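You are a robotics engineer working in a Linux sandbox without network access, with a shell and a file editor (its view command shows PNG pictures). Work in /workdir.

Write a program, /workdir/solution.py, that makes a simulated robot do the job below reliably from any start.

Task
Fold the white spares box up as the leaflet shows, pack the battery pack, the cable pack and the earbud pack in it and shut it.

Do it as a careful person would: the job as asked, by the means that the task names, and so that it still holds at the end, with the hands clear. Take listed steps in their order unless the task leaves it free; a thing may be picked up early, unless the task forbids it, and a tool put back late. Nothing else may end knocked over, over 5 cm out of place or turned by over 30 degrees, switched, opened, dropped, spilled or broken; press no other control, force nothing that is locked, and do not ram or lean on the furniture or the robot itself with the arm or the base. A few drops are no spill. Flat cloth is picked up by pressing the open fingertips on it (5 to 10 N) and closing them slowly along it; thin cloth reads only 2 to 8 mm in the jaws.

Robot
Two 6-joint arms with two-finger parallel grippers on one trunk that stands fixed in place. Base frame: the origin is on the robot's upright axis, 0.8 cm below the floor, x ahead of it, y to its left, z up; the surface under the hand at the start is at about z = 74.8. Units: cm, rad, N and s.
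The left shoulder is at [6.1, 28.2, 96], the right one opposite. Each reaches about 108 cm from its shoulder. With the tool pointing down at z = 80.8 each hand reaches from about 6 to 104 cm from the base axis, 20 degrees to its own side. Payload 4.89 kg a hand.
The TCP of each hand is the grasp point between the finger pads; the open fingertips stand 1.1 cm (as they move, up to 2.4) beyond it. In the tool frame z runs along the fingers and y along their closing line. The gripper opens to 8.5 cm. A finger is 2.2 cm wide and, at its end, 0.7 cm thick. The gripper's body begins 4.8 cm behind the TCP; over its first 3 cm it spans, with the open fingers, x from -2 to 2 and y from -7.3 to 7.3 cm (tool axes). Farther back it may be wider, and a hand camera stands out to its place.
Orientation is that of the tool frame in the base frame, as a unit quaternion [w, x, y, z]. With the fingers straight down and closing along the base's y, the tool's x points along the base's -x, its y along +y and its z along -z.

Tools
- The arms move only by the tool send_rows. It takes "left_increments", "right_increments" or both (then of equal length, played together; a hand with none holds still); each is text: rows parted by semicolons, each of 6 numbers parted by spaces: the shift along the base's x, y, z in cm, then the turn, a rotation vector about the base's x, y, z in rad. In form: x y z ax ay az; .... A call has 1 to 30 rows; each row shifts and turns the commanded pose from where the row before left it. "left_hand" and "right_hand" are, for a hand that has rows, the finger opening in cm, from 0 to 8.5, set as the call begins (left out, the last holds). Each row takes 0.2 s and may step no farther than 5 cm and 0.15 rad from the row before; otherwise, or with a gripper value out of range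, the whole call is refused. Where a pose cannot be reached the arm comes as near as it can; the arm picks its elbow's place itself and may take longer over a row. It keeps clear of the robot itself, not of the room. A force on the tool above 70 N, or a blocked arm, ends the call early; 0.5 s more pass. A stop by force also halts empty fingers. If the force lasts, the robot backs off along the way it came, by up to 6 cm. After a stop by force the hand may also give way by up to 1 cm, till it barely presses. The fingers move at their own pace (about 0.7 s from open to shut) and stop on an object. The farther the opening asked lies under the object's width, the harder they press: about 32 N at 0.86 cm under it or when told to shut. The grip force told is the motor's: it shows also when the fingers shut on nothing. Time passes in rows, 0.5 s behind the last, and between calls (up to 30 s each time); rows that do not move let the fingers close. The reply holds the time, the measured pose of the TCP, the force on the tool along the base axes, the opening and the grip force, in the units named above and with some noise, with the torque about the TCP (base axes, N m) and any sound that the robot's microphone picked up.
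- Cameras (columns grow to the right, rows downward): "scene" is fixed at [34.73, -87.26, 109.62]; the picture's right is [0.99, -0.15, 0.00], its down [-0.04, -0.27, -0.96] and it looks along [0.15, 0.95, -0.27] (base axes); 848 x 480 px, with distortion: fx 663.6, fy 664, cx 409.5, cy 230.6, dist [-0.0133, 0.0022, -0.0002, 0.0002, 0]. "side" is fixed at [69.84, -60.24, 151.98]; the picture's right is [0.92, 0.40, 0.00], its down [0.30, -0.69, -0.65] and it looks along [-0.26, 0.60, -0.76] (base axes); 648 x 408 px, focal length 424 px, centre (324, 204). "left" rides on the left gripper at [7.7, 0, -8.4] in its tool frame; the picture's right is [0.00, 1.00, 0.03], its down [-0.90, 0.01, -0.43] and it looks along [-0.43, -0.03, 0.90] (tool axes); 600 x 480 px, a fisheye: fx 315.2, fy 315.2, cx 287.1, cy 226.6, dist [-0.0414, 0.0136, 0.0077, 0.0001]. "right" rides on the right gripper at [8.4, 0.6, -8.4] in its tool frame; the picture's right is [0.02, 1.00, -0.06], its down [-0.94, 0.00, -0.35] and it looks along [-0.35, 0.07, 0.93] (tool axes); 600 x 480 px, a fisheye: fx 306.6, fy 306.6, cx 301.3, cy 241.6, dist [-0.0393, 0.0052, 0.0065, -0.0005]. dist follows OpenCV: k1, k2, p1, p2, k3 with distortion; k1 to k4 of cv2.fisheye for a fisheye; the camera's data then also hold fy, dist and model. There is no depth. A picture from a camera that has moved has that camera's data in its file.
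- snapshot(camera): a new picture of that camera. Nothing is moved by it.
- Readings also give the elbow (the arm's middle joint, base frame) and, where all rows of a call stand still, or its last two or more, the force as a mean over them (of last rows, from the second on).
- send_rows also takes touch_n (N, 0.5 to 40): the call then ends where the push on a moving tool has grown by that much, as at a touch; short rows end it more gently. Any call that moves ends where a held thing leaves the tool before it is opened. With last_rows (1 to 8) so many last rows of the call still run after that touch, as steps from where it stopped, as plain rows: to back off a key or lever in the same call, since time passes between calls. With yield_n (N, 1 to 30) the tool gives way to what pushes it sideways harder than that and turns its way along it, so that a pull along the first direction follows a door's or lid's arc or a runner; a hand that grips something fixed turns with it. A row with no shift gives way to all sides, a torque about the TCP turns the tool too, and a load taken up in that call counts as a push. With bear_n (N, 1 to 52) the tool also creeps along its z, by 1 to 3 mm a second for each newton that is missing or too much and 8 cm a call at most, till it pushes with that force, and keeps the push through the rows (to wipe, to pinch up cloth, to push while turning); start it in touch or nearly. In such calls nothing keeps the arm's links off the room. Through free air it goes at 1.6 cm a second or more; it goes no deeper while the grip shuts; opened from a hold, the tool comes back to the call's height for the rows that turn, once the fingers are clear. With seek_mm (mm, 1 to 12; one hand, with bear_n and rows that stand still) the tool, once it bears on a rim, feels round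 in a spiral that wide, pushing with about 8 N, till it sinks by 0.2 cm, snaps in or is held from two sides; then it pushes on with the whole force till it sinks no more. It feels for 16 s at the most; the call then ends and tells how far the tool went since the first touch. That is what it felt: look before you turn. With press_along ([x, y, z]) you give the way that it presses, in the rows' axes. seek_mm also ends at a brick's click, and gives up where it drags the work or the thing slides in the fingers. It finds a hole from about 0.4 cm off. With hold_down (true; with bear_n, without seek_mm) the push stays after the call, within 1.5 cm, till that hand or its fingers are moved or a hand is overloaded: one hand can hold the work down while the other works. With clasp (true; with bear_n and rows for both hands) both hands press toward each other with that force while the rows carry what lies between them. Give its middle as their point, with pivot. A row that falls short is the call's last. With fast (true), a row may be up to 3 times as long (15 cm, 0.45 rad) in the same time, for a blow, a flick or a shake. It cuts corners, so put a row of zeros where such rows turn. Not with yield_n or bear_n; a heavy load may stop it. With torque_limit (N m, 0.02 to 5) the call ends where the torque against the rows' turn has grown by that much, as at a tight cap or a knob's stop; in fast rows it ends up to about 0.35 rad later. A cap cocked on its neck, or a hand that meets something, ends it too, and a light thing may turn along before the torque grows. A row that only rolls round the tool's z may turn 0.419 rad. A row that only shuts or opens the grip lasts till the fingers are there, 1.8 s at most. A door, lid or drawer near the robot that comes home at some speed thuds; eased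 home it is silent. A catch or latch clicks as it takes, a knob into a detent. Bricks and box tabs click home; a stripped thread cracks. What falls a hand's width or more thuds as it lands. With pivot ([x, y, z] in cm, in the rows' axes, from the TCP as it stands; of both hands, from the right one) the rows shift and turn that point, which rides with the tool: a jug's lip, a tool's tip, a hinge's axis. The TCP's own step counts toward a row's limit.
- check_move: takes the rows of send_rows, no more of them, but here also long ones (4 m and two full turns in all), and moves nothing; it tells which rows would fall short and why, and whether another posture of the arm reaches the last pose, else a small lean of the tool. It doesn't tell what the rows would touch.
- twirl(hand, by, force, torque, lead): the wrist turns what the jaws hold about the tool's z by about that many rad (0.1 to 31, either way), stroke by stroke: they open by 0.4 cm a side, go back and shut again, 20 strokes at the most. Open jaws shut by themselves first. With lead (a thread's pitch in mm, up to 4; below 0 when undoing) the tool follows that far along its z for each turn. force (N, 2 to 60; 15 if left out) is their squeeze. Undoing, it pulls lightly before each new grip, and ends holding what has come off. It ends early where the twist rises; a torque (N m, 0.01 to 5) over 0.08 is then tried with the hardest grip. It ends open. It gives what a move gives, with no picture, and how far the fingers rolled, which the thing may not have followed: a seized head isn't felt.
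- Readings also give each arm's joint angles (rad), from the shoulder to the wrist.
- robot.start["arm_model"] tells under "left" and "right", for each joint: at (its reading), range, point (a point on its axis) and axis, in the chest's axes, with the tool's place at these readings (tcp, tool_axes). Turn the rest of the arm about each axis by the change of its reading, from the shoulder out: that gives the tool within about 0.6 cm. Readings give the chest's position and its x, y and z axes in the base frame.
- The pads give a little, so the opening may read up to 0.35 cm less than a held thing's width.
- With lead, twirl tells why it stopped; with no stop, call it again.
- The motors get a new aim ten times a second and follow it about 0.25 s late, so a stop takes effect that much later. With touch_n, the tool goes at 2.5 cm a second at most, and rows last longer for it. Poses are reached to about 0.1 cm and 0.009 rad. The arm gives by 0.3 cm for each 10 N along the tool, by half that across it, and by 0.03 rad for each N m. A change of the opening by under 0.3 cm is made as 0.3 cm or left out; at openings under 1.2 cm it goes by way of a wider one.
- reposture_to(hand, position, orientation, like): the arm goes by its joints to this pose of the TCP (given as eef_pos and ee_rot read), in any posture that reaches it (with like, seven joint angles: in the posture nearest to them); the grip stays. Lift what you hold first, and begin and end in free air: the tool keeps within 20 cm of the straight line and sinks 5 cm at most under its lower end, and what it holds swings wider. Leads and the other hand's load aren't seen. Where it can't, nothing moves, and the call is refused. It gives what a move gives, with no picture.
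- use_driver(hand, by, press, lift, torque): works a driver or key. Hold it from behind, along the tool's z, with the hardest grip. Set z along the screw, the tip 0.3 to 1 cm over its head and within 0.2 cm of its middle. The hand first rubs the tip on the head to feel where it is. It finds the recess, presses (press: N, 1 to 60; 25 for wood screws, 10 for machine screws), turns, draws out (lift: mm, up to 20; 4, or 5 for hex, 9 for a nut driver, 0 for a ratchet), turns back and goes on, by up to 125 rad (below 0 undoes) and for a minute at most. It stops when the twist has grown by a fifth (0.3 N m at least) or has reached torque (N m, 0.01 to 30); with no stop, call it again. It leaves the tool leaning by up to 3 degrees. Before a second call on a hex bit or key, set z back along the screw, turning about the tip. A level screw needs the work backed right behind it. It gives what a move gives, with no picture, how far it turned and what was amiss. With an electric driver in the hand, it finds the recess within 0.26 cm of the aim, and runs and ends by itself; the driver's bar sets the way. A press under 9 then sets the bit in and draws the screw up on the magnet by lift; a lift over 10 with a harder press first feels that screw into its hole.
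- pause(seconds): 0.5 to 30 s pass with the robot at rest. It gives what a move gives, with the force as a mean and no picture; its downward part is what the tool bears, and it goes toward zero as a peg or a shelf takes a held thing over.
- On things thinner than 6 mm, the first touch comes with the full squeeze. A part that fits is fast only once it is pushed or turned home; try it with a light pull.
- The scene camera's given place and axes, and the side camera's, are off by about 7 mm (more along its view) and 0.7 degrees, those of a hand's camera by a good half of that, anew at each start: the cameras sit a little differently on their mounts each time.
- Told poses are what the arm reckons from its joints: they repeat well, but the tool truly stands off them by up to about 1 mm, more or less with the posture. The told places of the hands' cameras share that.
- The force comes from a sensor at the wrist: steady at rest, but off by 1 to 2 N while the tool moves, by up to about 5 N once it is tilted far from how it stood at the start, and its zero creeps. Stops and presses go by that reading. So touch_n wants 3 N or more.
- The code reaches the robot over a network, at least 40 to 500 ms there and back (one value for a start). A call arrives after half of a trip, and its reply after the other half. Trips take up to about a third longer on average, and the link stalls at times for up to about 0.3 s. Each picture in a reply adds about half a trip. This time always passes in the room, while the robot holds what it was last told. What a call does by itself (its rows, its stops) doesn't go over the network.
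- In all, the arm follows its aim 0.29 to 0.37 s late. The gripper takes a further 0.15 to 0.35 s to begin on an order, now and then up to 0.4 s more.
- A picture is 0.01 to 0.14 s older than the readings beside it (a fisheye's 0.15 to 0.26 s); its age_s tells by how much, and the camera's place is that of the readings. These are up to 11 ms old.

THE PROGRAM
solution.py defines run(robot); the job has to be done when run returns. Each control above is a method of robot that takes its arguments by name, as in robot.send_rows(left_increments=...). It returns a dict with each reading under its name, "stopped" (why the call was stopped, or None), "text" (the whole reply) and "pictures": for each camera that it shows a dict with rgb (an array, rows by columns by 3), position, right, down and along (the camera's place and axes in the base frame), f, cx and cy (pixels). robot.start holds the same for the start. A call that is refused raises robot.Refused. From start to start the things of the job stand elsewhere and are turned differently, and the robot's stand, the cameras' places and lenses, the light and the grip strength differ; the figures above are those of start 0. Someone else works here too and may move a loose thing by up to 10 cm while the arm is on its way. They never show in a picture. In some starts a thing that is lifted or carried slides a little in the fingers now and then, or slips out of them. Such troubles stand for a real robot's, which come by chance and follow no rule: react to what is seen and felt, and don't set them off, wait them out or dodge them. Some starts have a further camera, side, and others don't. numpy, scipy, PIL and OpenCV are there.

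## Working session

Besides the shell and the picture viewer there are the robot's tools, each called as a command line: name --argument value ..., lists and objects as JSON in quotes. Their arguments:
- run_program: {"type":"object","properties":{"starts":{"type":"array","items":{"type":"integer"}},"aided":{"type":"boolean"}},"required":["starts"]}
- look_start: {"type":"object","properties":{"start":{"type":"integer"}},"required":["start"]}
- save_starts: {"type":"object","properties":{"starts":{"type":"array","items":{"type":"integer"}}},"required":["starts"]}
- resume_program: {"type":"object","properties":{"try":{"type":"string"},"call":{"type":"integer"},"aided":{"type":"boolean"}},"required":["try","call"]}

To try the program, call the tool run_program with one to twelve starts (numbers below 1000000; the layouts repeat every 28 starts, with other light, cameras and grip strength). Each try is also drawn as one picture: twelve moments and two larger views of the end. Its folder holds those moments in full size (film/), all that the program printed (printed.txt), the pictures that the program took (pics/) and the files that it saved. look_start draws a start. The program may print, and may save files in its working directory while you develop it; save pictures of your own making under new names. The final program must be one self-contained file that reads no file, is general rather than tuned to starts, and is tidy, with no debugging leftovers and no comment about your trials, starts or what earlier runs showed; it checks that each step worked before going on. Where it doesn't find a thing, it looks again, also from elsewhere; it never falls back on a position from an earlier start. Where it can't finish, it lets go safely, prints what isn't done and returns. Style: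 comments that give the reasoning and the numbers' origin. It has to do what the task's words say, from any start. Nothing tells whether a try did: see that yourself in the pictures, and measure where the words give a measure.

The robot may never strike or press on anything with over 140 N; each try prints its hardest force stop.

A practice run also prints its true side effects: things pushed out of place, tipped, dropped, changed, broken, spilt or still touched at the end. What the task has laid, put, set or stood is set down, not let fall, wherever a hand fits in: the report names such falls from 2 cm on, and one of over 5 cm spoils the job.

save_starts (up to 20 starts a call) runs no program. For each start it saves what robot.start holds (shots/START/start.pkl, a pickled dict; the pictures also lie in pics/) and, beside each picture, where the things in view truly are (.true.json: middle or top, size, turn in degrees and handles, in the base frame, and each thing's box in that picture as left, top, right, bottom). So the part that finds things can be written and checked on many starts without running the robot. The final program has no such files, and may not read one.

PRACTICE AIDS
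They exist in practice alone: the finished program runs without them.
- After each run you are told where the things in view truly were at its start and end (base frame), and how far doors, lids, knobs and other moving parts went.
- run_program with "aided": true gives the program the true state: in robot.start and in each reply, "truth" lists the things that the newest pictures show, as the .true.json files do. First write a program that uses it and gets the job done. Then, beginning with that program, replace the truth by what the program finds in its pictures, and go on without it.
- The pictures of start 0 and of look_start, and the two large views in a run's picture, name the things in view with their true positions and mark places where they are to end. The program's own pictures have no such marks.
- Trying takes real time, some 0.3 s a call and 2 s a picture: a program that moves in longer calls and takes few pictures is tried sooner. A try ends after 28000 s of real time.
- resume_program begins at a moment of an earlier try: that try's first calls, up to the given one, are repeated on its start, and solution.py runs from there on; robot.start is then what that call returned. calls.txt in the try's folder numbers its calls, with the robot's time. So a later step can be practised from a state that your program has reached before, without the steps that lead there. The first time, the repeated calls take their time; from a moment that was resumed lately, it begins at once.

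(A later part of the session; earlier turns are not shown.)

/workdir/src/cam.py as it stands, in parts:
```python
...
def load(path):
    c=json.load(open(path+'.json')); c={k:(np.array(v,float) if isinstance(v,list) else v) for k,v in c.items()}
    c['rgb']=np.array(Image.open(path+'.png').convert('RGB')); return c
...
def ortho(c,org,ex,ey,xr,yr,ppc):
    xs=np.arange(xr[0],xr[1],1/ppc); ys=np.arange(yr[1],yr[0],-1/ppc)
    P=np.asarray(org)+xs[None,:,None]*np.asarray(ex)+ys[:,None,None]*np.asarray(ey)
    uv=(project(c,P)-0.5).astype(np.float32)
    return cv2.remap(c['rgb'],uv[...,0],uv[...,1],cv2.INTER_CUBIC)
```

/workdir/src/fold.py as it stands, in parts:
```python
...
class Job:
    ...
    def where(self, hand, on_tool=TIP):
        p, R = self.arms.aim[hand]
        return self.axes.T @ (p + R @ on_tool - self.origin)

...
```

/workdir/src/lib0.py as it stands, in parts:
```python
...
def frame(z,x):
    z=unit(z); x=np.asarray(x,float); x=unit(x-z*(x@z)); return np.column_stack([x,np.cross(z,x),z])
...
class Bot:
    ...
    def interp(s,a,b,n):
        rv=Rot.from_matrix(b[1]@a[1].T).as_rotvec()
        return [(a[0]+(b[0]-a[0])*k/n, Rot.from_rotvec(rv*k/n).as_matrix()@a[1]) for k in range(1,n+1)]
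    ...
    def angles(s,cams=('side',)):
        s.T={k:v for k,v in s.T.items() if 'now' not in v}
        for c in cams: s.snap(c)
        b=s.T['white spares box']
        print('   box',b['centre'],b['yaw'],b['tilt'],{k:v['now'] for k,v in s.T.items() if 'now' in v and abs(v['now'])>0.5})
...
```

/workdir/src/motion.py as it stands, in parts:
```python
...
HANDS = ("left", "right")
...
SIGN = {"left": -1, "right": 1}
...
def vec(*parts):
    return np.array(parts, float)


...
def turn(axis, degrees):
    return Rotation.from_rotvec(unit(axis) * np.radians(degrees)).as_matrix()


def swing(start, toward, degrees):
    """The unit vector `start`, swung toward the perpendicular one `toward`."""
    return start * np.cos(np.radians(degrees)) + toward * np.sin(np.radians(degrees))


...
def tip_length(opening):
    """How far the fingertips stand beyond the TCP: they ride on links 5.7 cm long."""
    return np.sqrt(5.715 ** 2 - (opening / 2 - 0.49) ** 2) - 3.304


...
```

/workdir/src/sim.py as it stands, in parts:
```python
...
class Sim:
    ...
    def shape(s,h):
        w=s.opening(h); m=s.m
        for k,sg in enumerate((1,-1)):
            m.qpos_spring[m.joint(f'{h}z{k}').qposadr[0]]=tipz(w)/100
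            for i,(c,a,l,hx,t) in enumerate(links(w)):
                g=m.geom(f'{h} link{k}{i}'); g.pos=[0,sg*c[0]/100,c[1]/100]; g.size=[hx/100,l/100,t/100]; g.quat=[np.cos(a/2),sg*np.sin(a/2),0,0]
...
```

View /workdir/v/a.png

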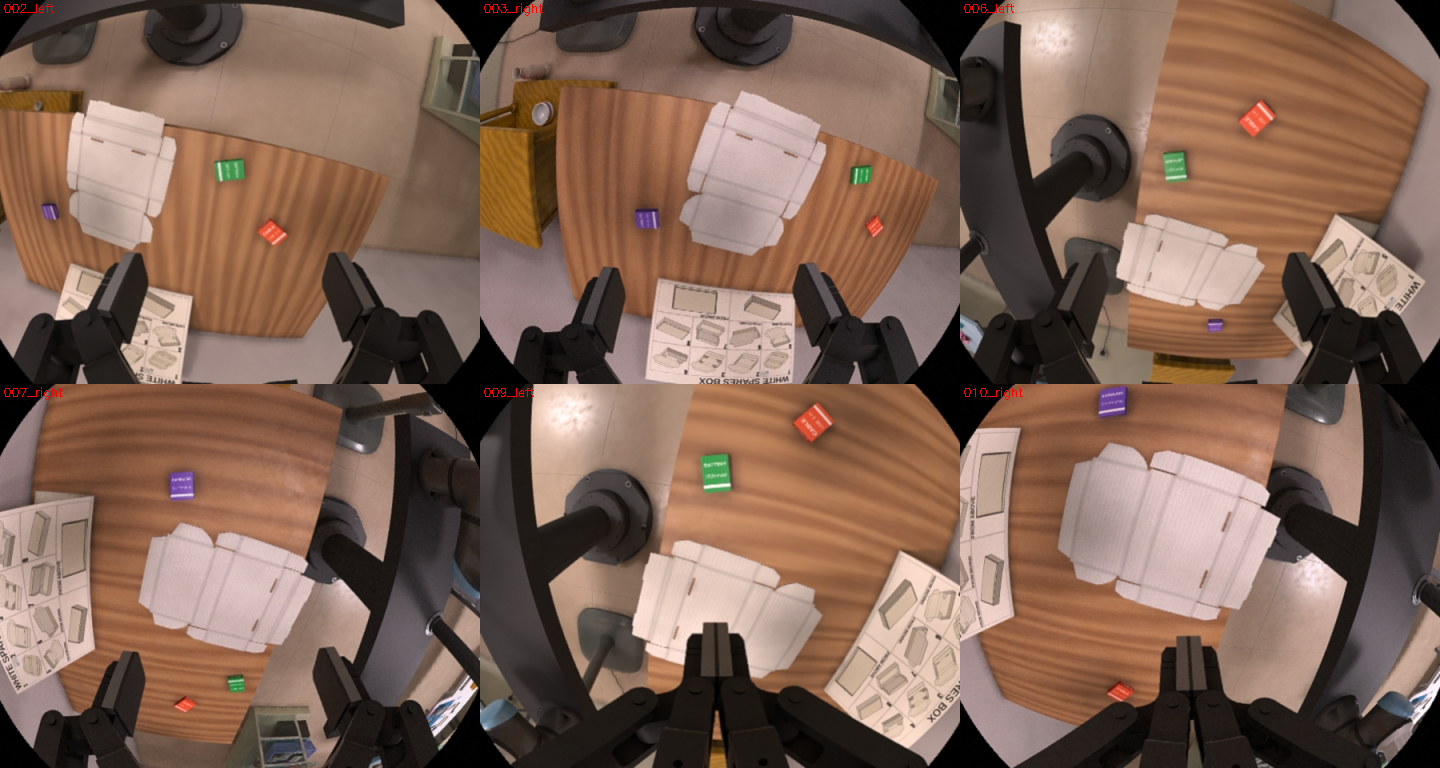

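```bash
cd /workdir && cat > src/model.py <<'EOF'


# ---------------------------------------------------------------- the blank
# Box frame: the origin is the middle of the floor, half way through the card; x runs to the
# box's right, y toward its lid. All sizes were measured in rectified pictures of the flat blank.

HALF = 0.14                                     # half the card's thickness
SIDE_X, WING_X = 10.15, 9.7                     # creases that run along y
EAR_Y, WALL_Y, LID_Y, FLAP_Y = 5.32, 5.65, 9.57, 19.84      # creases that run along x
WALL_H, TOP_W, LID_D, LEAF_H = 3.92, 0.68, 10.27, 3.05      # panels, crease to far edge
MIDDLE = vec(0, 4.3, 0)                         # middle of the whole blank


def whole(right_half):
    return right_half + [(-x, y) for x, y in reversed(right_half)]


# name: (panel that it hangs on or None for the table, point of its crease, way out, outline)
PANELS = {
    "floor": (None, WALL_Y * Y, -Y, whole([(10.15, -5.65), (10.15, 5.65)])),
    "front wall": ("floor", -WALL_Y * Y, -Y, whole([(10.2, -5.65), (10.2, -9.57)])),
    "wall top": ("front wall", -LID_Y * Y, -Y, whole([(9.86, -9.57), (9.86, -10.25)])),
    "inner wall": ("wall top", -10.25 * Y, -Y, whole([(9.86, -10.25), (9.59, -13.95), (7.5, -13.95),
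                                                      (7.2, -14.27), (4.1, -14.27), (3.8, -13.95)])),
    "back wall": (None, WALL_Y * Y, Y, whole([(10.2, 5.65), (10.2, 9.57)])),
    "lid": ("back wall", LID_Y * Y, Y, whole([(9.7, 9.57), (9.7, 19.84)])),
    "flap": ("lid", FLAP_Y * Y, Y, whole([(9.22, 19.84), (8.04, 22.85)])),
}
for _side, _s in SIGN.items():
    for _name, _parent, _crease, _out, _outline in (
        ("side", "floor", _s * SIDE_X * X, _s * X,
         [(10.15, -5.35), (14.07, -5.35), (14.07, 5.35), (10.15, 5.35)]),
        ("front ear", _side + " side", -EAR_Y * Y, -Y,
         [(10.48, -5.32), (13.87, -5.32), (13.87, -8.5), (12.88, -10.38), (10.48, -10.38)]),
        ("back ear", _side + " side", EAR_Y * Y, Y,
         [(10.48, 5.32), (13.87, 5.32), (13.87, 7.95), (12.88, 9.9), (10.48, 9.9)]),
        ("wing", "lid", _s * WING_X * X, _s * X,
         [(9.7, 10.17), (10.7, 10.54), (11.7, 11.55), (12.78, 13.43), (12.78, 17.93), (9.7, 19.06)]),
    ):
        PANELS[_side + " " + _name] = (_parent, _crease, _out, [(_s * x, y) for x, y in _outline])


def rim_points(outline, spacing=0.5):
    corners = np.array([(x, y, 0) for x, y in outline])
    return np.vstack([np.linspace(a, b, int(np.linalg.norm(b - a) / spacing) + 1, endpoint=False)
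                      for a, b in zip(corners, np.roll(corners, -1, 0))])


RIMS = {name: rim_points(panel[3]) for name, panel in PANELS.items()}
OWNER = np.concatenate([[name] * len(rim) for name, rim in RIMS.items()])


def frame_of(box):
    """Origin and axes of the box frame. A box is a dict of x, y, z, yaw and its folds' angles."""
    return vec(box["x"], box["y"], box["z"]), turn(Z, box["yaw"])


def card_rims(box):
    """The rims of all panels in the base frame, on both faces of the card: 2 x points x 3."""
    frames, rims = {None: frame_of(box)}, []
    for name, (parent, crease, out, _) in PANELS.items():
        origin, axes = frames[parent]
        folded = axes @ turn(np.cross(out, Z), box[name]) if box.get(name) else axes
        frames[name] = (origin + (axes - folded) @ crease, folded)
        middle = frames[name][0] + RIMS[name] @ folded.T
        rims.append([middle + HALF * folded[:, 2], middle - HALF * folded[:, 2]])
    return np.concatenate(rims, axis=1)
EOF
cat > src/see.py <<'EOF'


# ---------------------------------------------------------------- seeing

class View:
    """A picture of a hand's fisheye camera."""

    def __init__(self, hand, picture, tool, opening, mount):
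        self.hand, self.picture, self.tool, self.opening = hand, picture, tool, opening
        self.mount = mount      # how the camera truly sits: shift (cm) and turn (degrees), own axes
        self.rgb = cv2.GaussianBlur(np.asarray(picture["rgb"], np.float32), (0, 0), 0.7)
        # White card is as bright in its weakest colour as in its strongest, in shade too; wood isn't.
        self.pale = self.rgb.min(axis=2) / (self.rgb.max(axis=2) + 10)

    def project(self, points):
        c = self.picture
        ray = (points - c["position"]) @ np.array([c["right"], c["down"], c["along"]]).T - self.mount[:3]
        ray = ray @ Rotation.from_rotvec(np.radians(self.mount[3:])).as_matrix()
        across = np.hypot(ray[..., 0], ray[..., 1]) + 1e-9
        angle = np.arctan2(across, ray[..., 2])
        scale = angle * np.polyval([*c["dist"][3::-1], 1], np.minimum(angle, 1.3) ** 2) / across
        return ray[..., :2] * scale[..., None] * (c["f"], c["fy"]) + (c["cx"] - 0.5, c["cy"] - 0.5)

    def shows(self, points):
        """Which points lie in the lit part of the picture and aren't behind the own fingers."""
        position, axes = self.tool
        eye, ray = (self.picture["position"] - position) @ axes, points - self.picture["position"]
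        lit = ray @ self.picture["along"] > 0.6 * np.linalg.norm(ray, axis=-1)
        ray = ray @ axes
        # Where the line of sight crosses the plane of the fingers' near faces, in the tool frame:
        cross = eye + ray * ((1.1 - eye[0]) / np.minimum(ray[..., :1], -1e-6))
        hidden = ((cross[..., 2] < tip_length(self.opening) + 0.7)
                  & (abs(cross[..., 1]) > 0.36 * self.opening - 0.4)) | (cross[..., 2] < -4.5)
        pixel = self.project(points)
        return lit & ~hidden & (pixel > 4).all(-1) & (pixel < np.array(self.pale.shape[::-1]) - 5).all(-1)

    def sample(self, image, points):
        return pick(image, self.project(points))


def pick(image, pixels):
    return cv2.remap(image, pixels.astype(np.float32), None, cv2.INTER_LINEAR)


class Grid:
    """A level square of points round a centre, on which pictures are laid out as maps."""

    def __init__(self, centre, reach, cell):
        steps = np.arange(-reach, reach + cell / 2, cell)
        self.cell, self.corner = cell, centre - reach * (X + Y)
        self.points = centre + steps[None, :, None] * X + steps[:, None, None] * Y

    def cells(self, points):
        return ((points - self.corner) / self.cell)[..., :2]

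    def read(self, values, points):
        column, row = np.clip(np.round(self.cells(points)).astype(int), 0, len(values) - 1).T
        return values[row, column].T


def silhouette(pixels, shape):
    """The area that the panels cover, given their rims (as from card_rims) in pixels."""
    mask = np.zeros(shape, np.uint8)
    for name in PANELS:
        inner, outer = pixels[:, OWNER == name]
        for rim in (inner, (inner + outer) / 2, outer):
            cv2.fillPoly(mask, [np.round(rim * 16).astype(np.int32)], 1, shift=4)
    return mask


def search_box(view, box, reach, yaws):
    """Slide and turn the box's silhouette to where it is pale inside and not pale round it."""
    origin, eye = frame_of(box)[0], view.picture["position"]
    ground, stencil = Grid(origin, reach + 30, 0.5), Grid(origin, 30, 0.5)
    pale = np.where(view.shows(ground.points), view.sample(view.pale, ground.points), np.float32(0.6))
    brush, found = cv2.getStructuringElement(cv2.MORPH_ELLIPSE, (7, 7)), []
    for yaw in yaws:
        rays = card_rims({**box, "yaw": yaw}) - eye
        mask = silhouette(stencil.cells(eye + rays * (origin[2] - eye[2]) / rays[..., 2:]),
                          stencil.points.shape[:2])
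        inside, around = mask - cv2.erode(mask, brush), cv2.dilate(mask, brush) - mask
        template = (inside / inside.sum() - around / around.sum()).astype(np.float32)
        _, score, _, cell = cv2.minMaxLoc(cv2.matchTemplate(pale, template, cv2.TM_CCORR))
        x, y = origin[:2] + np.array(cell) * ground.cell - reach
        found.append((score, {**box, "x": x, "y": y, "yaw": yaw}))
    return max(found, key=lambda entry: entry[0])[1]


def find_edges(view, box, reach):
    """Look across the expected silhouette, `reach` pixels either way, for the card's true edge.

    Returns the rim points on the silhouette, their outward normals, the pixels where the edge
    was found, and whether it was clear there.
    """
    rims = card_rims(box)
    pixels = view.project(rims)
    normals = np.zeros_like(pixels[0])
    for name in PANELS:
        rim = pixels[0, OWNER == name]
        across = (np.roll(rim, -1, 0) - np.roll(rim, 1, 0))[:, ::-1] * (1, -1)
        across *= np.sign(np.sum(across * (rim - rim.mean(axis=0))))
        normals[OWNER == name] = across / (np.linalg.norm(across, axis=1, keepdims=True) + 1e-9)
    face, index = np.argmax((pixels * normals).sum(axis=2), axis=0), np.arange(len(OWNER))

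    def across_edge(image, offsets):
        return pick(image, pixels[face, index, None] + normals[:, None] * np.array(offsets)[:, None])

    covered = across_edge(silhouette(pixels, view.pale.shape), [-3, 2, 4, 7]) > 0
    use = covered[:, 0] & ~covered[:, 1:].any(axis=1) & view.shows(rims[0])
    offsets = np.arange(-reach, reach + 0.1, 0.25)
    drop = across_edge(view.pale, offsets - 1.2) - across_edge(view.pale, offsets + 1.2)
    found = pixels[face, index] + normals * offsets[np.argmax(drop, axis=1), None]
    return (face[use], index[use]), normals[use], found[use], drop.max(axis=1)[use] > 0.06


def fit_box(views, box, loose, mounts=()):
    """Fit the box to its edges in the views.

    `loose` tells for each entry of the box that may change by about how much. The given camera
    mounts are corrected as well, in place. Returns the box and the share of its silhouette that
    then lies on an edge.
    """
    # One more unknown takes up the blur, which makes all card look a little larger or smaller.
    expected = np.r_[[box.get(key, 0) for key in loose], 0, np.zeros(6 * len(mounts))]
    spread = np.r_[list(loose.values()), 1, np.full(6 * len(mounts), 0.25)]

    def adopt(values):
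        for mount, part in zip(mounts, values[len(loose) + 1:].reshape(-1, 6)):
            mount[:] = part
        return {**box, **dict(zip(loose, values))}

    def misses(values, edges):
        rims = card_rims(adopt(values))
        return np.concatenate([np.where(clear, ((view.project(rims[which]) - found) * normals).sum(axis=1)
                                        + values[len(loose)], 9)
                               for view, (which, normals, found, clear) in zip(views, edges)])

    values = expected
    for reach in (14, 9, 5, 4):
        edges = [find_edges(view, adopt(values), reach) for view in views]
        values = least_squares(lambda v: np.r_[np.arctan(misses(v, edges) * 2 / reach) * reach / 2,
                                               2 * (v - expected) / spread],
                               values, x_scale=spread, max_nfev=6).x
    return adopt(values), np.mean(np.r_[abs(misses(values, edges)) < 2, False])
EOF
cat > src/t1.py <<'EOF'
import pickle,sys,time,glob
for f in ('motion','model','see'): exec(open(f'/workdir/src/{f}.py').read())
np.set_printoptions(precision=2,suppress=True,linewidth=170)
for d in sorted(glob.glob('/workdir/runs/028_*')):
    V=pickle.load(open(d+'/views.pkl','rb')); M={h:np.zeros(6) for h in HANDS}
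    T={t['name']:t for v in V for t in v[2]}; b=T['white spares box']; tr=np.r_[b['centre'],b['yaw']]
    for v in V:
        for k in ('position','along'): v[1][k]=np.array(v[1][k])
    W=[View(h,p,tool,w,M[h]) for h,p,_,tool,w in V]; t=time.time()
    err=lambda b:(np.array([b[k] for k in ('x','y','z','yaw')])-tr+180)%360-180
    bs=[search_box(v,dict(x=55,y=0,z=74.2,yaw=0),40,range(0,360,4)) for v in W[:2]]; print(d[-7:],[err(b) for b in bs],round(time.time()-t,1))
    L=dict(x=3,y=3,z=1,yaw=10)
    b,q=fit_box(W[:2],bs[0],L); print(' 2 views',err(b),q)
    b,q=fit_box(W,b,L,list(M.values())); print(' bundle',err(b),q,*M.values(),round(time.time()-t,1))
    b['z']=tr[2]; del L['z']; b,q=fit_box(W,b,L,list(M.values())); print(' z known',err(b),q,*M.values())
    print('  single',*[err(fit_box([v],b,L)[0])[[0,1,3]] for v in W])
EOF
python3 src/t1.py; python3 -c "
import pickle;V=pickle.load(open('/workdir/runs/028_start29/views.pkl','rb'));print({k:v for k,v in V[2][1].items() if k!='rgb'})"
```

```text
start28 [array([ 0.4, -0.5, -0.7,  0. ]), array([ 0.9,  0. , -0.7,  0. ])] 0.3
 2 views [ 0.6   0.13 -0.17 -0.08] 0.8563432835820896
 bundle [-0.07 -0.04 -0.1  -0.06] 0.9807544264819091 [-0.39 -0.48  0.37  0.04  0.03  0.02] [-0.21 -0.43 -0.82  0.08  0.07 -0.23] 0.7
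 z known [-0.06 -0.04  0.   -0.05] 0.9822667694680031 [-0.4  -0.44  0.29  0.03  0.03  0.01] [-0.21 -0.4  -0.9   0.05  0.07 -0.23]
  single [-0.1  -0.07 -0.09] [-0.07 -0.02 -0.03] [-0.08 -0.03 -0.09] [-0.05 -0.06 -0.04] [-0.03 -0.1   0.01] [-0.05  0.   -0.07]
start29 [array([-0.7, -0.2,  0.8,  1. ]), array([-0.2, -0.2,  0.8,  1. ])] 0.3
 2 views [-0.25  0.03  0.88  0.22] 0.9721627408993576
 bundle [0.03 0.05 1.39 0.56] 0.9968553459119497 [ 0.05 -0.13  0.11 -0.45 -0.19 -0.58] [ 0.2  -0.18 -0.18 -0.5   0.02 -0.39] 0.7
 z known [0.06 0.03 0.   0.54] 0.9969418960244648 [-0.03 -0.54  1.07 -0.27 -0.08 -0.58] [ 0.13 -0.66  0.91 -0.41 -0.02 -0.34]
  single [-0.17 -0.02  0.77] [-0.    0.12  0.43] [ 0.24 -0.02  0.74] [ 0.14 -0.01  0.37] [ 0.09 -0.11  0.85] [0.08 0.1  0.4 ]
start30 [array([-0.5,  0.2,  0.8,  1. ]), array([ 0. , -1.3,  0.8,  1. ])] 0.3
 2 views [-0.39 -0.06 -1.21  0.17] 0.7180952380952381
 bundle [-0.02 -0.02 -0.58  0.46] 0.9946808510638298 [ 0.16  0.37 -0.17 -0.22 -0.19 -0.28] [ 0.28 -0.54  0.18 -0.2   0.26 -0.1 ] 0.7
 z known [-0.02 -0.01  0.    0.46] 0.995398773006135 [ 0.17  0.54 -0.62 -0.28 -0.23 -0.28] [ 0.29 -0.37 -0.29 -0.26  0.29 -0.11]
  single [-0.03  0.02  0.39] [ 0.01 -0.02  0.47] [-0.03 -0.02  0.55] [-0.03 -0.09  0.42] [-0.04 -0.    0.54] [0.   0.05 0.36]
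start31 [array([ 0.3, -0.1,  0.7, -1. ]), array([-0.2, -0.1,  0.7, -1. ])] 0.3
 2 views [ 0.21 -0.01  0.22 -0.35] 0.9396135265700483
 bundle [-0.15 -0.07  0.58 -0.29] 0.9974895397489539 [-0.05 -0.52 -0.15 -0.03 -0.06  0.03] [-0.05 -0.09 -0.13 -0.15  0.04 -0.08] 0.7
 z known [-0.12 -0.07  0.   -0.3 ] 0.9975083056478405 [-0.02 -0.7   0.28  0.03 -0.06  0.01] [-0.09 -0.28  0.31 -0.09  0.05 -0.04]
  single [-0.13 -0.09 -0.24] [-0.16 -0.05 -0.39] [-0.08 -0.05 -0.14] [-0.08 -0.04 -0.41] [-0.1  -0.17 -0.21] [-0.11 -0.06 -0.4 ]
{'position': array([ 55.9 ,  35.78, 124.36]), 'right': array([0.9995, 0.0201, 0.0268]), 'down': array([ 0.0068, -0.9056,  0.4241]), 'along': array([ 0.0328, -0.4237, -0.9052]), 'f': 317.1, 'cx': 299.4, 'cy': 247.5, 'fy': 317.1, 'dist': array([-0.0464,  0.0132,  0.0078, -0.0007]), 'model': 'fisheye', 'age_s': 0.225}
```

```bash
cd /workdir && python3 - <<'EOF'
import cv2,numpy as np,os
ims=[]
for s in range(28):
    f=f'shots/{s}/pics/000_side.png'
    if not os.path.exists(f): f=f'shots/{s}/pics/000_scene.png'
    im=cv2.resize(cv2.imread(f),(240,150),interpolation=cv2.INTER_AREA); cv2.putText(im,str(s),(3,14),0,.5,(0,0,255),2); ims.append(im)
ims+=[ims[0]*0]*2
cv2.imwrite('v/a.png',np.vstack([np.hstack(ims[i:i+6]) for i in range(0,30,6)]))
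EOF
```

```text
(no output)
```

View /workdir/v/a.png

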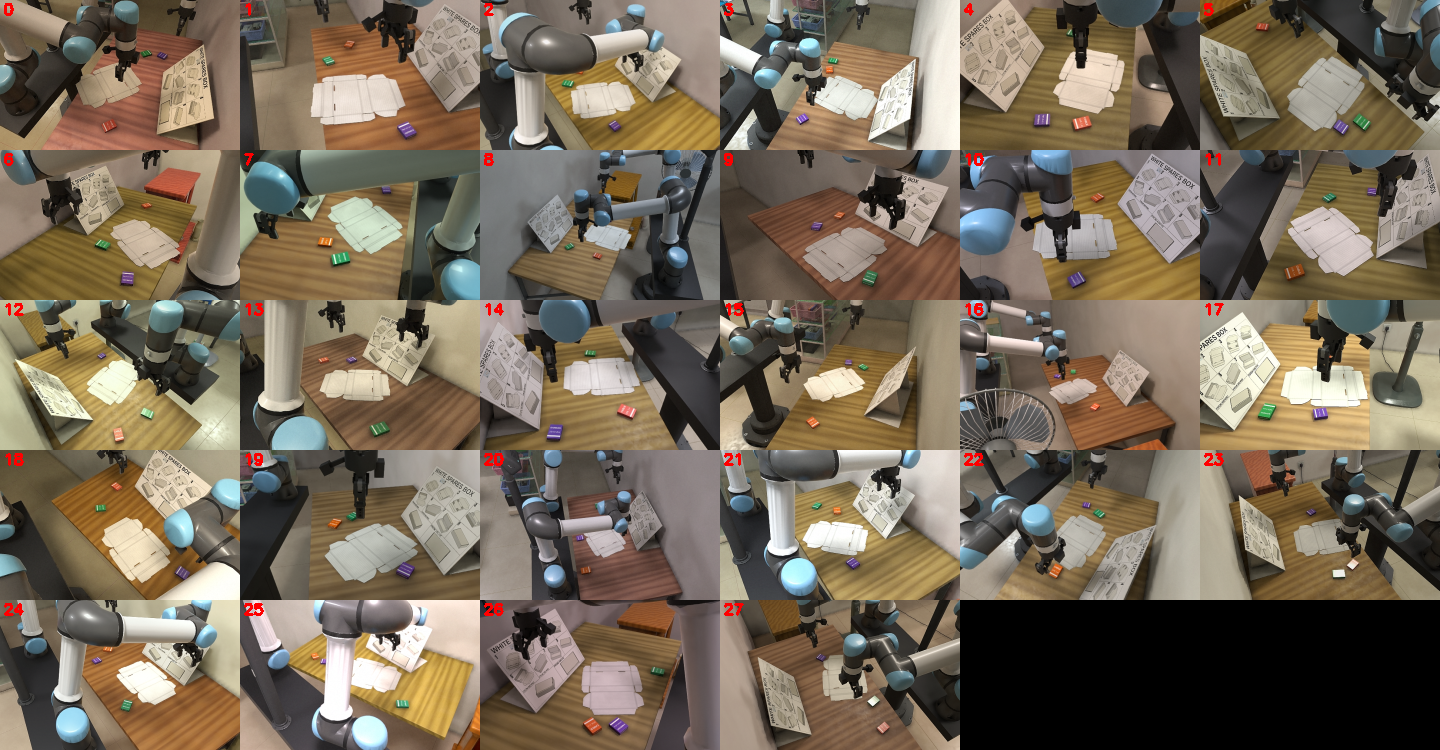

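```bash
cd /workdir && python3 - <<'EOF'
import sys,json,glob,os,numpy as np,cv2
sys.path.insert(0,'src'); from cam import *
w=np.exp(2j*np.pi*np.arange(3)/3); tiles=[]; R={k:[] for k in ('battery pack','cable pack','earbud pack')}
for s in range(28):
    T={}
    for f in glob.glob(f'shots/{s}/pics/*.true.json'):
        for t in json.load(open(f))['things']: T[t['name']]=t
    for n in R:
        best=None
        for cam in ('left','right','side','scene'):
            p=f'shots/{s}/pics/000_{cam}'
            if not os.path.exists(p+'.png') or n not in [t['name'] for t in json.load(open(p+'.true.json'))['things']]: continue
            c=load(p); t=T[n]; a=np.radians(t['yaw']); ex=np.array([np.cos(a),np.sin(a),0]); ey=np.array([-np.sin(a),np.cos(a),0])
            o=ortho(c,np.array(t['centre'])+[0,0,.8],ex,ey,(-6,6),(-6,6),8)
            if (o.max(2)<25).mean()<.05: best=o; break
        if best is None: tiles.append(np.zeros((96,96,3),np.uint8)); continue
        tiles.append(best); L=np.log(best+8.); pk=np.median(L[34:62,38:58].reshape(-1,3),0); bg=np.r_[L[:8].reshape(-1,3),L[-8:].reshape(-1,3),L[:,:8].reshape(-1,3),L[:,-8:].reshape(-1,3)]
        d=pk-np.median(bg,0); R[n].append((s,np.degrees(np.angle(pk@w)),abs(pk@w),np.degrees(np.angle(np.median(bg,0)@w)),abs(np.median(bg,0)@w),abs(d@w),np.std(bg@w),d[0]))
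for n in R:
    a=np.array(R[n]); print(n,'hue',np.sort(a[:,1]%360).round(),'\n  sat',np.sort(a[:,2]).round(1))
a=np.array(R['cable pack']); np.set_printoptions(suppress=True,precision=2); print(a[np.argsort(a[:,5])][:9])
cv2.imwrite('v/a.png',np.vstack([np.hstack(tiles[i:i+12]) for i in range(0,84,12)])[...,::-1])
EOF
```

```text
battery pack hue [ 99. 123. 127. 128. 128. 128. 130. 131. 132. 133. 137. 137. 137. 137.
 141. 141. 142. 142. 145. 147. 148. 150. 154. 156. 157. 158. 159. 159.] 
  sat [0.3 0.3 0.3 0.3 0.3 0.4 0.5 0.5 0.5 0.5 0.5 0.5 0.6 0.7 0.7 0.7 0.7 0.7
 0.7 0.8 0.8 0.8 0.8 0.8 0.9 1.  1.  1.1]
cable pack hue [ 4.  6.  9. 16. 18. 20. 22. 22. 23. 24. 24. 24. 25. 25. 26. 27. 28. 29.
 30. 30. 31. 34. 35. 36. 37. 37. 44. 49.] 
  sat [0.2 0.3 0.4 0.5 0.5 0.7 0.9 0.9 0.9 1.  1.  1.  1.1 1.1 1.1 1.1 1.1 1.1
 1.2 1.2 1.2 1.2 1.2 1.4 1.4 1.5 1.6 2.4]
earbud pack hue [251. 262. 264. 265. 266. 267. 269. 269. 269. 271. 272. 272. 273. 273.
 273. 275. 276. 276. 277. 278. 279. 279. 281. 285. 285. 286. 292. 336.] 
  sat [0.1 0.1 0.2 0.3 0.4 0.4 0.4 0.4 0.4 0.4 0.4 0.4 0.4 0.4 0.5 0.5 0.5 0.5
 0.6 0.6 0.6 0.6 0.6 0.6 0.6 0.7 0.7 0.7]
[[ 3.   24.48  0.42 36.05  0.35  0.1   0.13  0.3 ]
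 [19.   49.28  0.2  46.3   0.37  0.17  0.03  0.55]
 [24.   17.8   0.32 30.76  0.5   0.21  0.05  0.43]
 [ 8.    8.94  0.48 38.77  0.44  0.24  0.03  0.23]
 [ 1.   24.19  0.91 31.01  0.62  0.3   0.19  0.28]
 [ 4.    5.57  0.52 44.09  0.48  0.33  0.15  0.6 ]
 [ 2.   30.22  0.89 49.3   0.67  0.34  0.05  0.32]
 [18.   28.02  1.22 45.26  1.23  0.37  0.07  0.47]
 [15.   36.56  1.1  51.81  0.75  0.42  0.06  0.5 ]]
```

View /workdir/v/a.png

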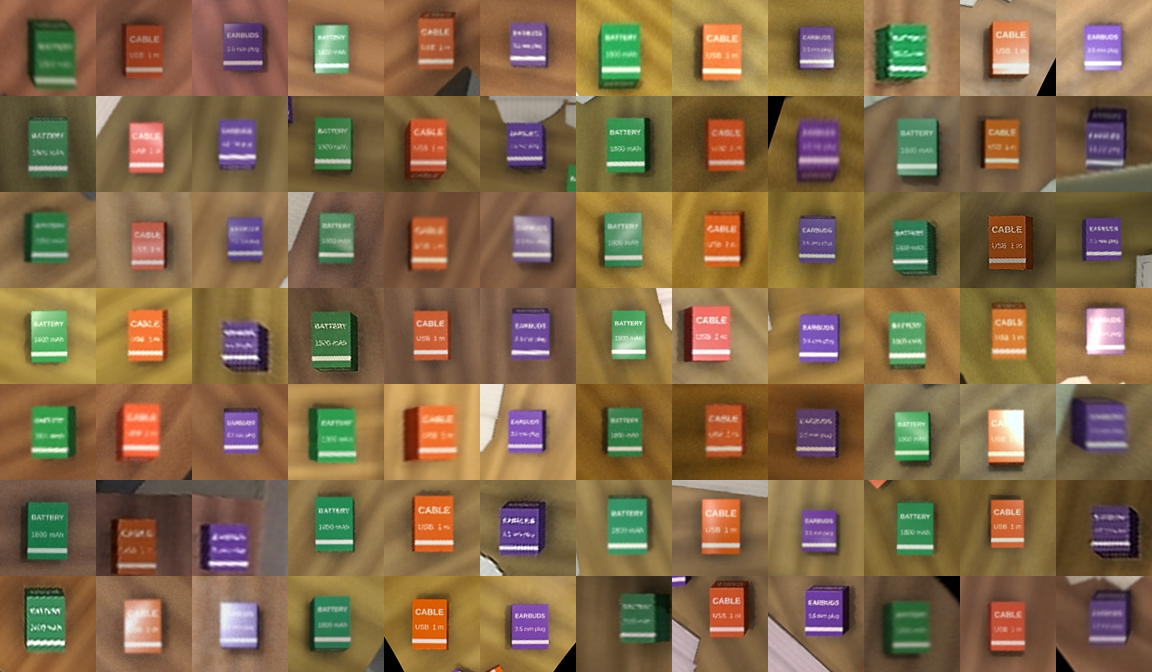

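```bash
cd /workdir
sed -i 's/np.full(6 \* len(mounts), 0.25)/np.full(6 * len(mounts), 0.4)/' src/see.py
python3 - <<'EOF'
s=open('/workdir/src/see.py').read()
s=s.replace('''        self.pale = self.rgb.min(axis=2) / (self.rgb.max(axis=2) + 10)
''','''        self.pale = self.rgb.min(axis=2) / (self.rgb.max(axis=2) + 10)
        self.logs = np.log(self.rgb + 8)        # differences of these don't depend on the light
''')
open('/workdir/src/see.py','w').write(s)
EOF
cat > src/table.py <<'EOF'


PACK_HUES = {"battery pack": 138, "cable pack": 20, "earbud pack": 268}     # green, orange, purple
PACK_H, PACK_WIDTHS, PACK_LENGTHS = 1.6, (3.8, 5.3), (4.9, 7.5)


def tint(logs):
    """Colour as a complex number: its angle is the hue, its size the saturation."""
    return logs @ np.exp(2j * np.pi * np.arange(3) / 3)


def disc(cells):
    return cv2.getStructuringElement(cv2.MORPH_ELLIPSE, (cells, cells))


def depth_in(mask, cell):
    """How far each cell lies inside the mask, in cm; below zero outside of it."""
    inside, outside = (cv2.distanceTransform(m.astype(np.uint8), cv2.DIST_L2, 5) for m in (mask, ~mask))
    return (inside - outside) * cell


def footprint(grid, box, eye=None):
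    """The cells that the box covers, as seen from straight above or from that eye."""
    rims = card_rims(box)
    if eye is not None:
        rims = eye + (rims - eye) * (grid.corner[2] - eye[2]) / (rims - eye)[..., 2:]
    return silhouette(grid.cells(rims), grid.points.shape[:2]) > 0


class Table:
    """Where the table's top is free, and what stands in the way, from views of the flat blank."""

    def __init__(self, views, box):
        self.grid = grid = Grid(frame_of(box)[0] - HALF * Z, 64, 0.5)
        blank = depth_in(footprint(grid, box), grid.cell)
        tints = np.array([tint(view.sample(view.logs, grid.points)) for view in views])
        shown = np.array([view.shows(grid.points) for view in views])
        self.white, self.wood = {}, {}
        for hand in HANDS:
            own = np.array([view.hand == hand for view in views])
            for colour, zone in ((self.white, blank > 1), (self.wood, (blank < -1.5) & (blank > -8))):
                seen = tints[own][shown[own] & zone]
                colour[hand] = np.median(seen.real) + 1j * np.median(seen.imag)
            tints[own] = (tints[own] - self.white[hand]) / (self.wood[hand] - self.white[hand])
        # Now card reads 0 and wood 1. Glare and lower furniture shift between views, so they vote.
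        votes = (shown & (tints.real > 0.55) & (abs(tints.imag) < 0.25)).sum(axis=0)
        wood = cv2.morphologyEx(np.uint8(votes > np.maximum(1, 0.55 * shown.sum(axis=0))), cv2.MORPH_OPEN, disc(7))
        _, parts = cv2.connectedComponents(wood | (blank > -2))
        wood &= parts == parts[blank > 0][0]
        hull = cv2.fillConvexPoly(np.zeros_like(wood), cv2.convexHull(cv2.findNonZero(wood)), 1)
        # Closing gaps of 10 cm takes in the packs, but not the leaflet.
        top = cv2.morphologyEx(wood | (hull & (blank > -2)), cv2.MORPH_CLOSE, disc(21)) > 0
        self.support = depth_in(top, grid.cell)
        # Card may hang over the near edge, as far as the robot's own bench, which ends at x = 15.
        before_edge = top.any(axis=1)[:, None] & (np.cumsum(top, axis=1) == 0) & (grid.points[..., 0] > 15)
        self.room = depth_in(top | before_edge, grid.cell)

    def support_at(self, points):
        return self.grid.read(self.support, points)

    def room_at(self, points):
        return self.grid.read(self.room, points)


def fit_pack(views, near):
    """The pack-sized rectangle with the clearest edges round `near`, a point on a pack's top.

    Returns a dict: its middle, the direction `across` it, width, length, and the contrast of
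    its faintest edge.
    """
    steps = np.arange(-6, 6.01, 0.125)
    span = steps[None, :] - steps[:, None]

    def best_pair(middle, along, beside, sizes):
        low, high = 0, 0
        points = middle + steps[None, :, None] * along + steps[abs(steps) < 1.9, None, None] * beside
        for view in views:
            # Opening wipes out the white print, which is under 1 cm wide.
            plain = cv2.morphologyEx(view.sample(view.logs, points), cv2.MORPH_OPEN, disc(9))
            profile = np.linalg.norm(np.gradient(plain.mean(axis=0), steps, axis=0), axis=1)
            # A face that is turned to the camera also shows its foot, nearer to the camera.
            eye = view.picture["position"] - middle
            foot = steps + (eye @ along - steps) * PACK_H / (eye[2] + PACK_H)
            low += np.sqrt(profile * np.interp(np.minimum(steps, foot), steps, profile)) / len(views)
            high += np.sqrt(profile * np.interp(np.maximum(steps, foot), steps, profile)) / len(views)
        pairs = np.outer(low, high) * (span > sizes[0]) * (span < sizes[1])
        i, j = np.unravel_index(np.argmax(pairs), pairs.shape)
        return along * (steps[i] + steps[j]) / 2, span[i, j], [low[i], high[j]]

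    def rectangle(middle, yaw):
        across, along = swing(X, Y, yaw), swing(Y, -X, yaw)
        aside, width, sides = best_pair(middle, across, along, PACK_WIDTHS)
        ahead, length, ends = best_pair(middle + aside, along, across, PACK_LENGTHS)
        return dict(middle=middle + aside + ahead, yaw=yaw, across=across, width=width, length=length,
                    contrast=min(sides + ends), score=np.prod(sides + ends))

    pack = dict(middle=near, yaw=0)
    for turns in (np.arange(0, 180, 10), np.arange(-8, 9, 2)):
        pack = max((rectangle(pack["middle"], pack["yaw"] + by) for by in turns), key=lambda p: p["score"])
    return pack


def find_packs(views, table, box):
    """The packs that lie on the table in these views, by name."""
    grid = Grid(table.grid.points.mean(axis=(0, 1)) + PACK_H * Z, 64, 0.5)
    tints, shown = [], []
    for view in views:
        tints.append(tint(view.sample(view.logs, grid.points)) - table.wood[view.hand])
        card = depth_in(footprint(grid, box, view.picture["position"]), grid.cell)
        shown.append(view.shows(grid.points) & (card < -0.8) & (table.support > -2))
    unlike_wood = np.ma.median(np.ma.array(np.abs(tints), mask=~np.array(shown)), axis=0).filled(0)
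    unlike_wood = cv2.blur(cv2.erode(np.minimum(unlike_wood, 0.6), disc(3)), (7, 7)) * (table.support > 1)
    packs = {}
    for _ in range(7):
        peak = np.unravel_index(np.argmax(unlike_wood), unlike_wood.shape)
        own = [view for view, seen in zip(views, shown) if seen[peak]]
        if unlike_wood[peak] < 0.05 or not own:
            break
        unlike_wood[np.linalg.norm(grid.points - grid.points[peak], axis=2) < 4.5] = 0
        pack = fit_pack(own, grid.points[peak])
        face = Grid(pack["middle"], 1.5, 0.25).points
        colour = np.mean([tint(view.sample(view.logs, face)).mean() - table.white[view.hand] for view in own])
        name = max(PACK_HUES, key=lambda n: np.cos(np.angle(colour) - np.radians(PACK_HUES[n])))
        pack["colour"], pack["peak"] = colour, peak
        DEBUG.append((name, pack))
        if pack["contrast"] > 0.25 and pack["score"] > packs.get(name, {"score": 0})["score"]:
            packs[name] = pack
    return packs
DEBUG = []
EOF
cat > src/t2.py <<'EOF'
import pickle,sys,time,glob
for f in ('motion','model','see','table'): exec(open(f'/workdir/src/{f}.py').read())
np.set_printoptions(precision=2,suppress=True,linewidth=170); ims=[]
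for d in sorted(glob.glob('/workdir/runs/028_*')):
    V=pickle.load(open(d+'/views.pkl','rb')); M={h:np.zeros(6) for h in HANDS}
    T={t['name']:t for v in V for t in v[2]}; b=T['white spares box']; tr=np.r_[b['centre'],b['yaw']]
    W=[View(h,p,tool,w,M[h]) for h,p,_,tool,w in V]
    b,q=fit_box(W,dict(zip(('x','y','z','yaw'),tr)),dict(x=3,y=3,yaw=10),list(M.values())); t=time.time()
    tb=Table(W[:4],b); DEBUG.clear(); P=find_packs(W[:4],tb,b); print(d[-7:],round(time.time()-t,1))
    for n,p in DEBUG: print('  ',n[:3],'*' if P.get(n) is p else ' ',(p['middle']-T[n]['centre'])[:2],(p['yaw']-T[n]['yaw']+90)%180-90,np.array([p['width'],p['length']])-T[n]['size'][:2],'c%.2f hue %.0f sat %.2f'%(p['contrast'],np.degrees(np.angle(p['colour'])),abs(p['colour'])))
    sh=np.array([v.shows(tb.grid.points) for v in W[:4]])[...,None]; im=((np.array([v.sample(v.rgb,tb.grid.points) for v in W[:4]])*sh).sum(0)/np.maximum(sh.sum(0),1)).astype(np.uint8)
    im[abs(tb.room-.5)<.3]=(0,0,255); im[abs(tb.support-1.5)<.3]=(0,255,0); ims.append(cv2.resize(np.ascontiguousarray(im.transpose(1,0,2)[::-1,::-1,::-1]),None,fx=1.3,fy=1.3))
cv2.imwrite('/workdir/v/a.png',np.hstack(ims))
EOF
python3 src/t2.py
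```

```text
start28 0.4
   ear * [-0.16 -0.03] 0.0 [0.1  0.12] c1.11 hue -84 sat 0.55
   bat * [-0.14  0.03] 0.0 [-0.03  0.  ] c0.97 hue 146 sat 0.68
   cab   [  5.43 -27.14] 33.0 [-0.28  0.88] c0.14 hue 45 sat 1.33
   cab   [17.22 94.12] -27.0 [0.85 0.12] c0.10 hue 76 sat 0.11
   cab   [ 11.64 -24.54] 77.0 [-0.53 -1.5 ] c0.16 hue 44 sat 1.06
   cab   [24.73 87.71] -55.0 [ 0.22 -0.5 ] c0.06 hue 39 sat 0.68
   cab   [ -1.43 -27.69] 33.0 [-0.4   0.88] c0.16 hue 45 sat 1.31
start29 0.5
   ear * [0.09 0.18] 1.0 [0.1 0.1] c0.85 hue -98 sat 0.53
   bat * [-0.29 -0.02] 2.0 [ 0.08 -0.1 ] c0.82 hue 142 sat 0.69
   cab   [ 42.09 -15.66] -23.0 [-0.28 -1.4 ] c0.08 hue 28 sat 0.26
   cab   [43.72 -9.97] 55.0 [-0.53 -0.03] c0.12 hue 22 sat 0.14
   cab   [ 38.32 -21.28] 65.0 [ 0.1  -0.15] c0.16 hue 33 sat 0.31
   cab   [45.19 -3.55] 41.0 [-0.53 -0.03] c0.10 hue 20 sat 0.11
   cab * [-0.41  0.16] -1.0 [-0.03 -0.15] c0.53 hue 16 sat 0.88
start30 0.5
   ear * [-0.02 -0.05] 0.0 [ 0.08 -0.08] c1.03 hue -95 sat 0.45
   bat * [-0.14 -0.1 ] 0.0 [-0.03 -0.25] c1.35 hue 150 sat 0.43
   cab * [ 0.39 -0.75] 1.0 [ 0.05 -1.9 ] c0.90 hue 22 sat 0.78
   cab   [ 27.52 -11.86] 27.0 [ 0.17 -0.65] c0.15 hue 59 sat 0.05
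   cab   [ 9.08 23.05] -55.0 [-0.2 -1.9] c0.04 hue 51 sat 0.47
   cab   [ 26.1  -48.21] 45.0 [0.42 0.22] c0.26 hue 64 sat 0.05
   cab   [40.3 23.4] -35.0 [-0.2 -1.4] c0.03 hue 51 sat 0.45
start31 0.4
   bat * [-0.08 -0.07] 0.0 [ 0.03 -0.1 ] c1.14 hue 162 sat 0.64
   ear * [-0.22  0.06] 1.0 [0.03 0.15] c1.05 hue -90 sat 0.45
   cab * [39.23 -9.77] 16.0 [ 0.65 -0.22] c0.32 hue 16 sat 0.03
   cab   [ 37.65 -14.93] 86.0 [-0.1   0.78] c0.18 hue 25 sat 0.05
   cab   [ 49.92 -62.44] -42.0 [-0.6   0.78] c0.05 hue 46 sat 0.82
   cab   [ 37.55 -45.93] -10.0 [ 0.65 -0.72] c0.07 hue 10 sat 0.03
   cab   [ 52.09 -52.94] -12.0 [-0.72  0.53] c0.07 hue 45 sat 0.69
```

View /workdir/v/a.png

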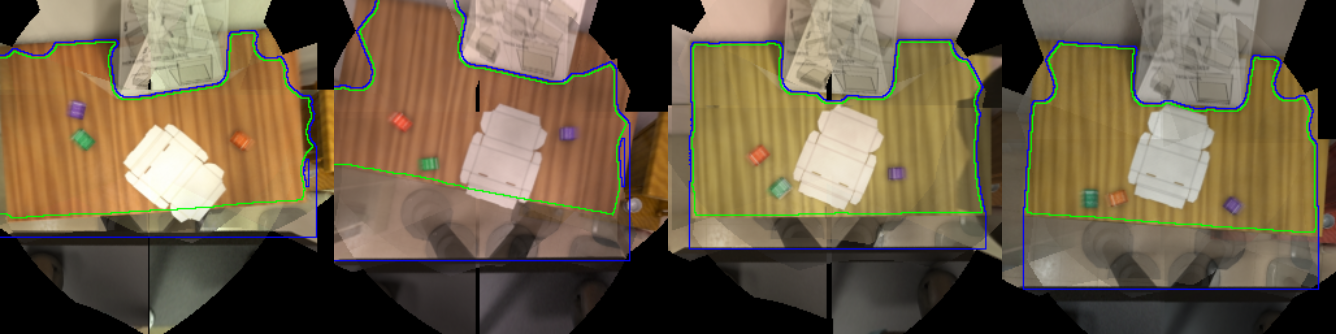

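```bash
cd /workdir && python3 - <<'EOF'
s=open('/workdir/src/table.py').read()
s=s.replace("(hull & (blank > -2))","(hull & (blank > -1))")
s=s.replace('''            # Opening wipes out the white print, which is under 1 cm wide.
            plain = cv2.morphologyEx(view.sample(view.logs, points), cv2.MORPH_OPEN, disc(9))
            profile = np.linalg.norm(np.gradient(plain.mean(axis=0), steps, axis=0), axis=1)
''','''            # Opening wipes out the lines of white print, which are under 1.5 cm high.
            plain = cv2.morphologyEx(view.sample(view.logs, points), cv2.MORPH_OPEN, disc(13))
            profile = np.linalg.norm(np.gradient(plain.mean(axis=0), steps, axis=0), axis=1)
''')
a=s.index('    tints, shown = [], []'); b=s.index('        pack = fit_pack(own')
s=s[:a]+'''    signs, shown = [], []
    for view in views:
        # The orange pack can have much the wood's colour, so fine white print counts as well.
        logs = view.sample(view.logs, grid.points)
        signs.append(np.minimum(abs(tint(logs) - table.wood[view.hand]), 0.3)
                     + 2 * np.minimum(cv2.morphologyEx(logs[..., 1], cv2.MORPH_TOPHAT, disc(5)), 0.3))
        card = depth_in(footprint(grid, box, view.picture["position"]), grid.cell)
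        shown.append(view.shows(grid.points) & (card < -0.8) & (table.support > 1))
    sign = np.ma.median(np.ma.array(signs, mask=~np.array(shown)), axis=0).filled(0)
    sign = cv2.blur(sign, (9, 9)) * (table.support > 2.5) * np.any(shown, axis=0)
    packs = {}
    for _ in range(8):
        peak = np.unravel_index(np.argmax(sign), sign.shape)
        if sign[peak] < 0.05:
            break
        own = [view for view, seen in zip(views, shown) if seen[peak]]
        SG = sign[peak]
        sign[np.linalg.norm(grid.points - grid.points[peak], axis=2) < 4.5] = 0
'''+s[b:]
s=s.replace('colour, peak\n','colour, SG\n')
open('/workdir/src/table.py','w').write(s)
s=open('/workdir/src/t2.py').read()
s=s.replace("for n,p in DEBUG:","for n,p in DEBUG[:5]:").replace("'c%.2f hue","round(p['peak'],2),'c%.2f hue")
open('/workdir/src/t2.py','w').write(s)
EOF
python3 src/t2.py
cat > src/t3.py <<'EOF'
import pickle,sys,time,glob,json
for f in ('motion','model','see','table'): exec(open(f'/workdir/src/{f}.py').read())
np.set_printoptions(precision=2,suppress=True,linewidth=170); n=0; rng=np.random.default_rng(0); C=[]
for s in range(28):
    st=pickle.load(open(f'/workdir/shots/{s}/start.pkl','rb'))
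    for h in HANDS:
        v=View(h,st['pictures'][h],(np.array(st[h+'_eef_pos']),Rotation.from_quat(np.roll(st[h+'_ee_rot'],-1)).as_matrix()),8.5,np.zeros(6))
        for t in json.load(open(f'/workdir/shots/{s}/pics/000_{h}.true.json'))['things']:
            if t['name'] in PACK_HUES and v.shows(Grid(np.array(t['centre']),4,1).points).all():
                p=fit_pack([v],t['centre']+np.r_[rng.normal(0,.5,2),.8]); e=np.r_[(p['middle']-t['centre'])[:2],(p['yaw']-t['yaw']+90)%180-90,p['width']-t['size'][0],p['length']-t['size'][1]]; n+=1; C.append(p['contrast'])
                if (abs(e)>[1,1,3,.3,.4]).any(): print(s,h,t['name'],e,round(p['contrast'],2),t['size'])
print(n,np.sort(C)[:6])
EOF
python3 src/t3.py
```

```text
start28 0.6
   ear * [-0.11  0.04] 0.0 [0.1 0. ] 0.61 c1.13 hue -84 sat 0.55
   cab * [-0.03  0.16] 1.0 [ 0.1  -0.12] 0.48 c0.69 hue 32 sat 1.17
   bat * [-0.06  0.05] 0.0 [-0.15  0.  ] 0.46 c0.98 hue 146 sat 0.68
   cab   [ -5.95 -28.79] 33.0 [0.72 0.62] 0.39 c0.24 hue 46 sat 1.44
   cab   [ 12.95 -29.47] -11.0 [-0.53 -0.38] 0.34 c0.24 hue 47 sat 1.38
start29 0.6
   ear * [0.03 0.18] 1.0 [0.1 0.1] 0.55 c0.85 hue -98 sat 0.53
   cab * [-0.33  0.16] 1.0 [-0.03 -0.15] 0.49 c0.52 hue 16 sat 0.88
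   bat * [-0.35 -0.03] 2.0 [ 0.2 -0.1] 0.49 c0.79 hue 142 sat 0.69
   cab   [42.68 -7.12] 15.0 [-0.53 -1.4 ] 0.34 c0.06 hue 30 sat 0.35
   cab   [43.95 -9.96] 55.0 [-0.53 -0.15] 0.33 c0.11 hue 20 sat 0.12
start30 0.6
   ear * [-0.02 -0.05] 0.0 [-0.05  0.05] 0.55 c1.05 hue -95 sat 0.45
   cab * [-0.24 -0.06] -1.0 [ 0.05 -0.03] 0.5 c0.64 hue 22 sat 0.81
   bat * [-0.11 -0.14] 0.0 [-0.03 -0.12] 0.45 c1.36 hue 150 sat 0.43
   bat   [-0.74  0.62] -90.0 [-0.03 -2.  ] 0.32 c0.22 hue 150 sat 0.43
   cab   [39.62 -6.26] 45.0 [ 0.17 -0.4 ] 0.22 c0.06 hue 52 sat 0.58
start31 0.7
   ear * [-0.23  0.05] 1.0 [0.03 0.15] 0.52 c1.04 hue -90 sat 0.45
   cab * [-0.15 -0.08] 0.0 [0.03 0.03] 0.51 c0.84 hue 35 sat 0.96
   bat   [-0.08 -0.07] 0.0 [-0.1 -0.1] 0.5 c1.15 hue 162 sat 0.64
   bat * [-0.08 -0.07] 0.0 [-0.1 -0.1] 0.26 c1.15 hue 162 sat 0.64
   bat   [-1.02  0.12] -90.0 [ 0.28 -1.6 ] 0.25 c0.65 hue 162 sat 0.60
0 right battery pack [-0.12  0.99  0.   -0.03 -1.5 ] 1.07 [4.9, 7.0, 1.6]
0 right earbud pack [ 0.86  1.6  -2.    0.22  0.25] 0.47 [4.9, 6.0, 1.6]
3 left battery pack [-0.9  -0.03 -2.    0.03  0.78] 1.91 [4.6, 6.6, 1.7]
5 right battery pack [ 0.25 -1.7   0.   -0.1  -1.6 ] 0.99 [4.6, 6.6, 1.5]
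7 right cable pack [-0.07 -0.66  1.   -0.08 -0.6 ] 1.08 [4.2, 6.1, 1.5]
8 left cable pack [ 0.64  0.28  1.    0.03 -0.62] 0.78 [4.1, 6.0, 1.7]
16 right earbud pack [ -0.1    2.05 -30.     0.33   2.17] 0.34 [4.3, 5.2, 1.6]
17 left earbud pack [ 0.68 -1.09 89.    0.95  0.92] 1.08 [4.3, 5.2, 1.7]
19 right battery pack [-0.84  0.12  0.    0.05 -1.1 ] 0.6 [4.2, 6.1, 1.7]
19 right cable pack [-0.69 -0.13  0.    0.25 -1.6 ] 1.08 [4.5, 6.6, 1.5]
25 left cable pack [-0.29  0.05 -1.   -0.17 -0.55] 2.09 [4.3, 6.3, 1.7]
74 [0.34 0.47 0.54 0.6  0.68 0.7 ]
```

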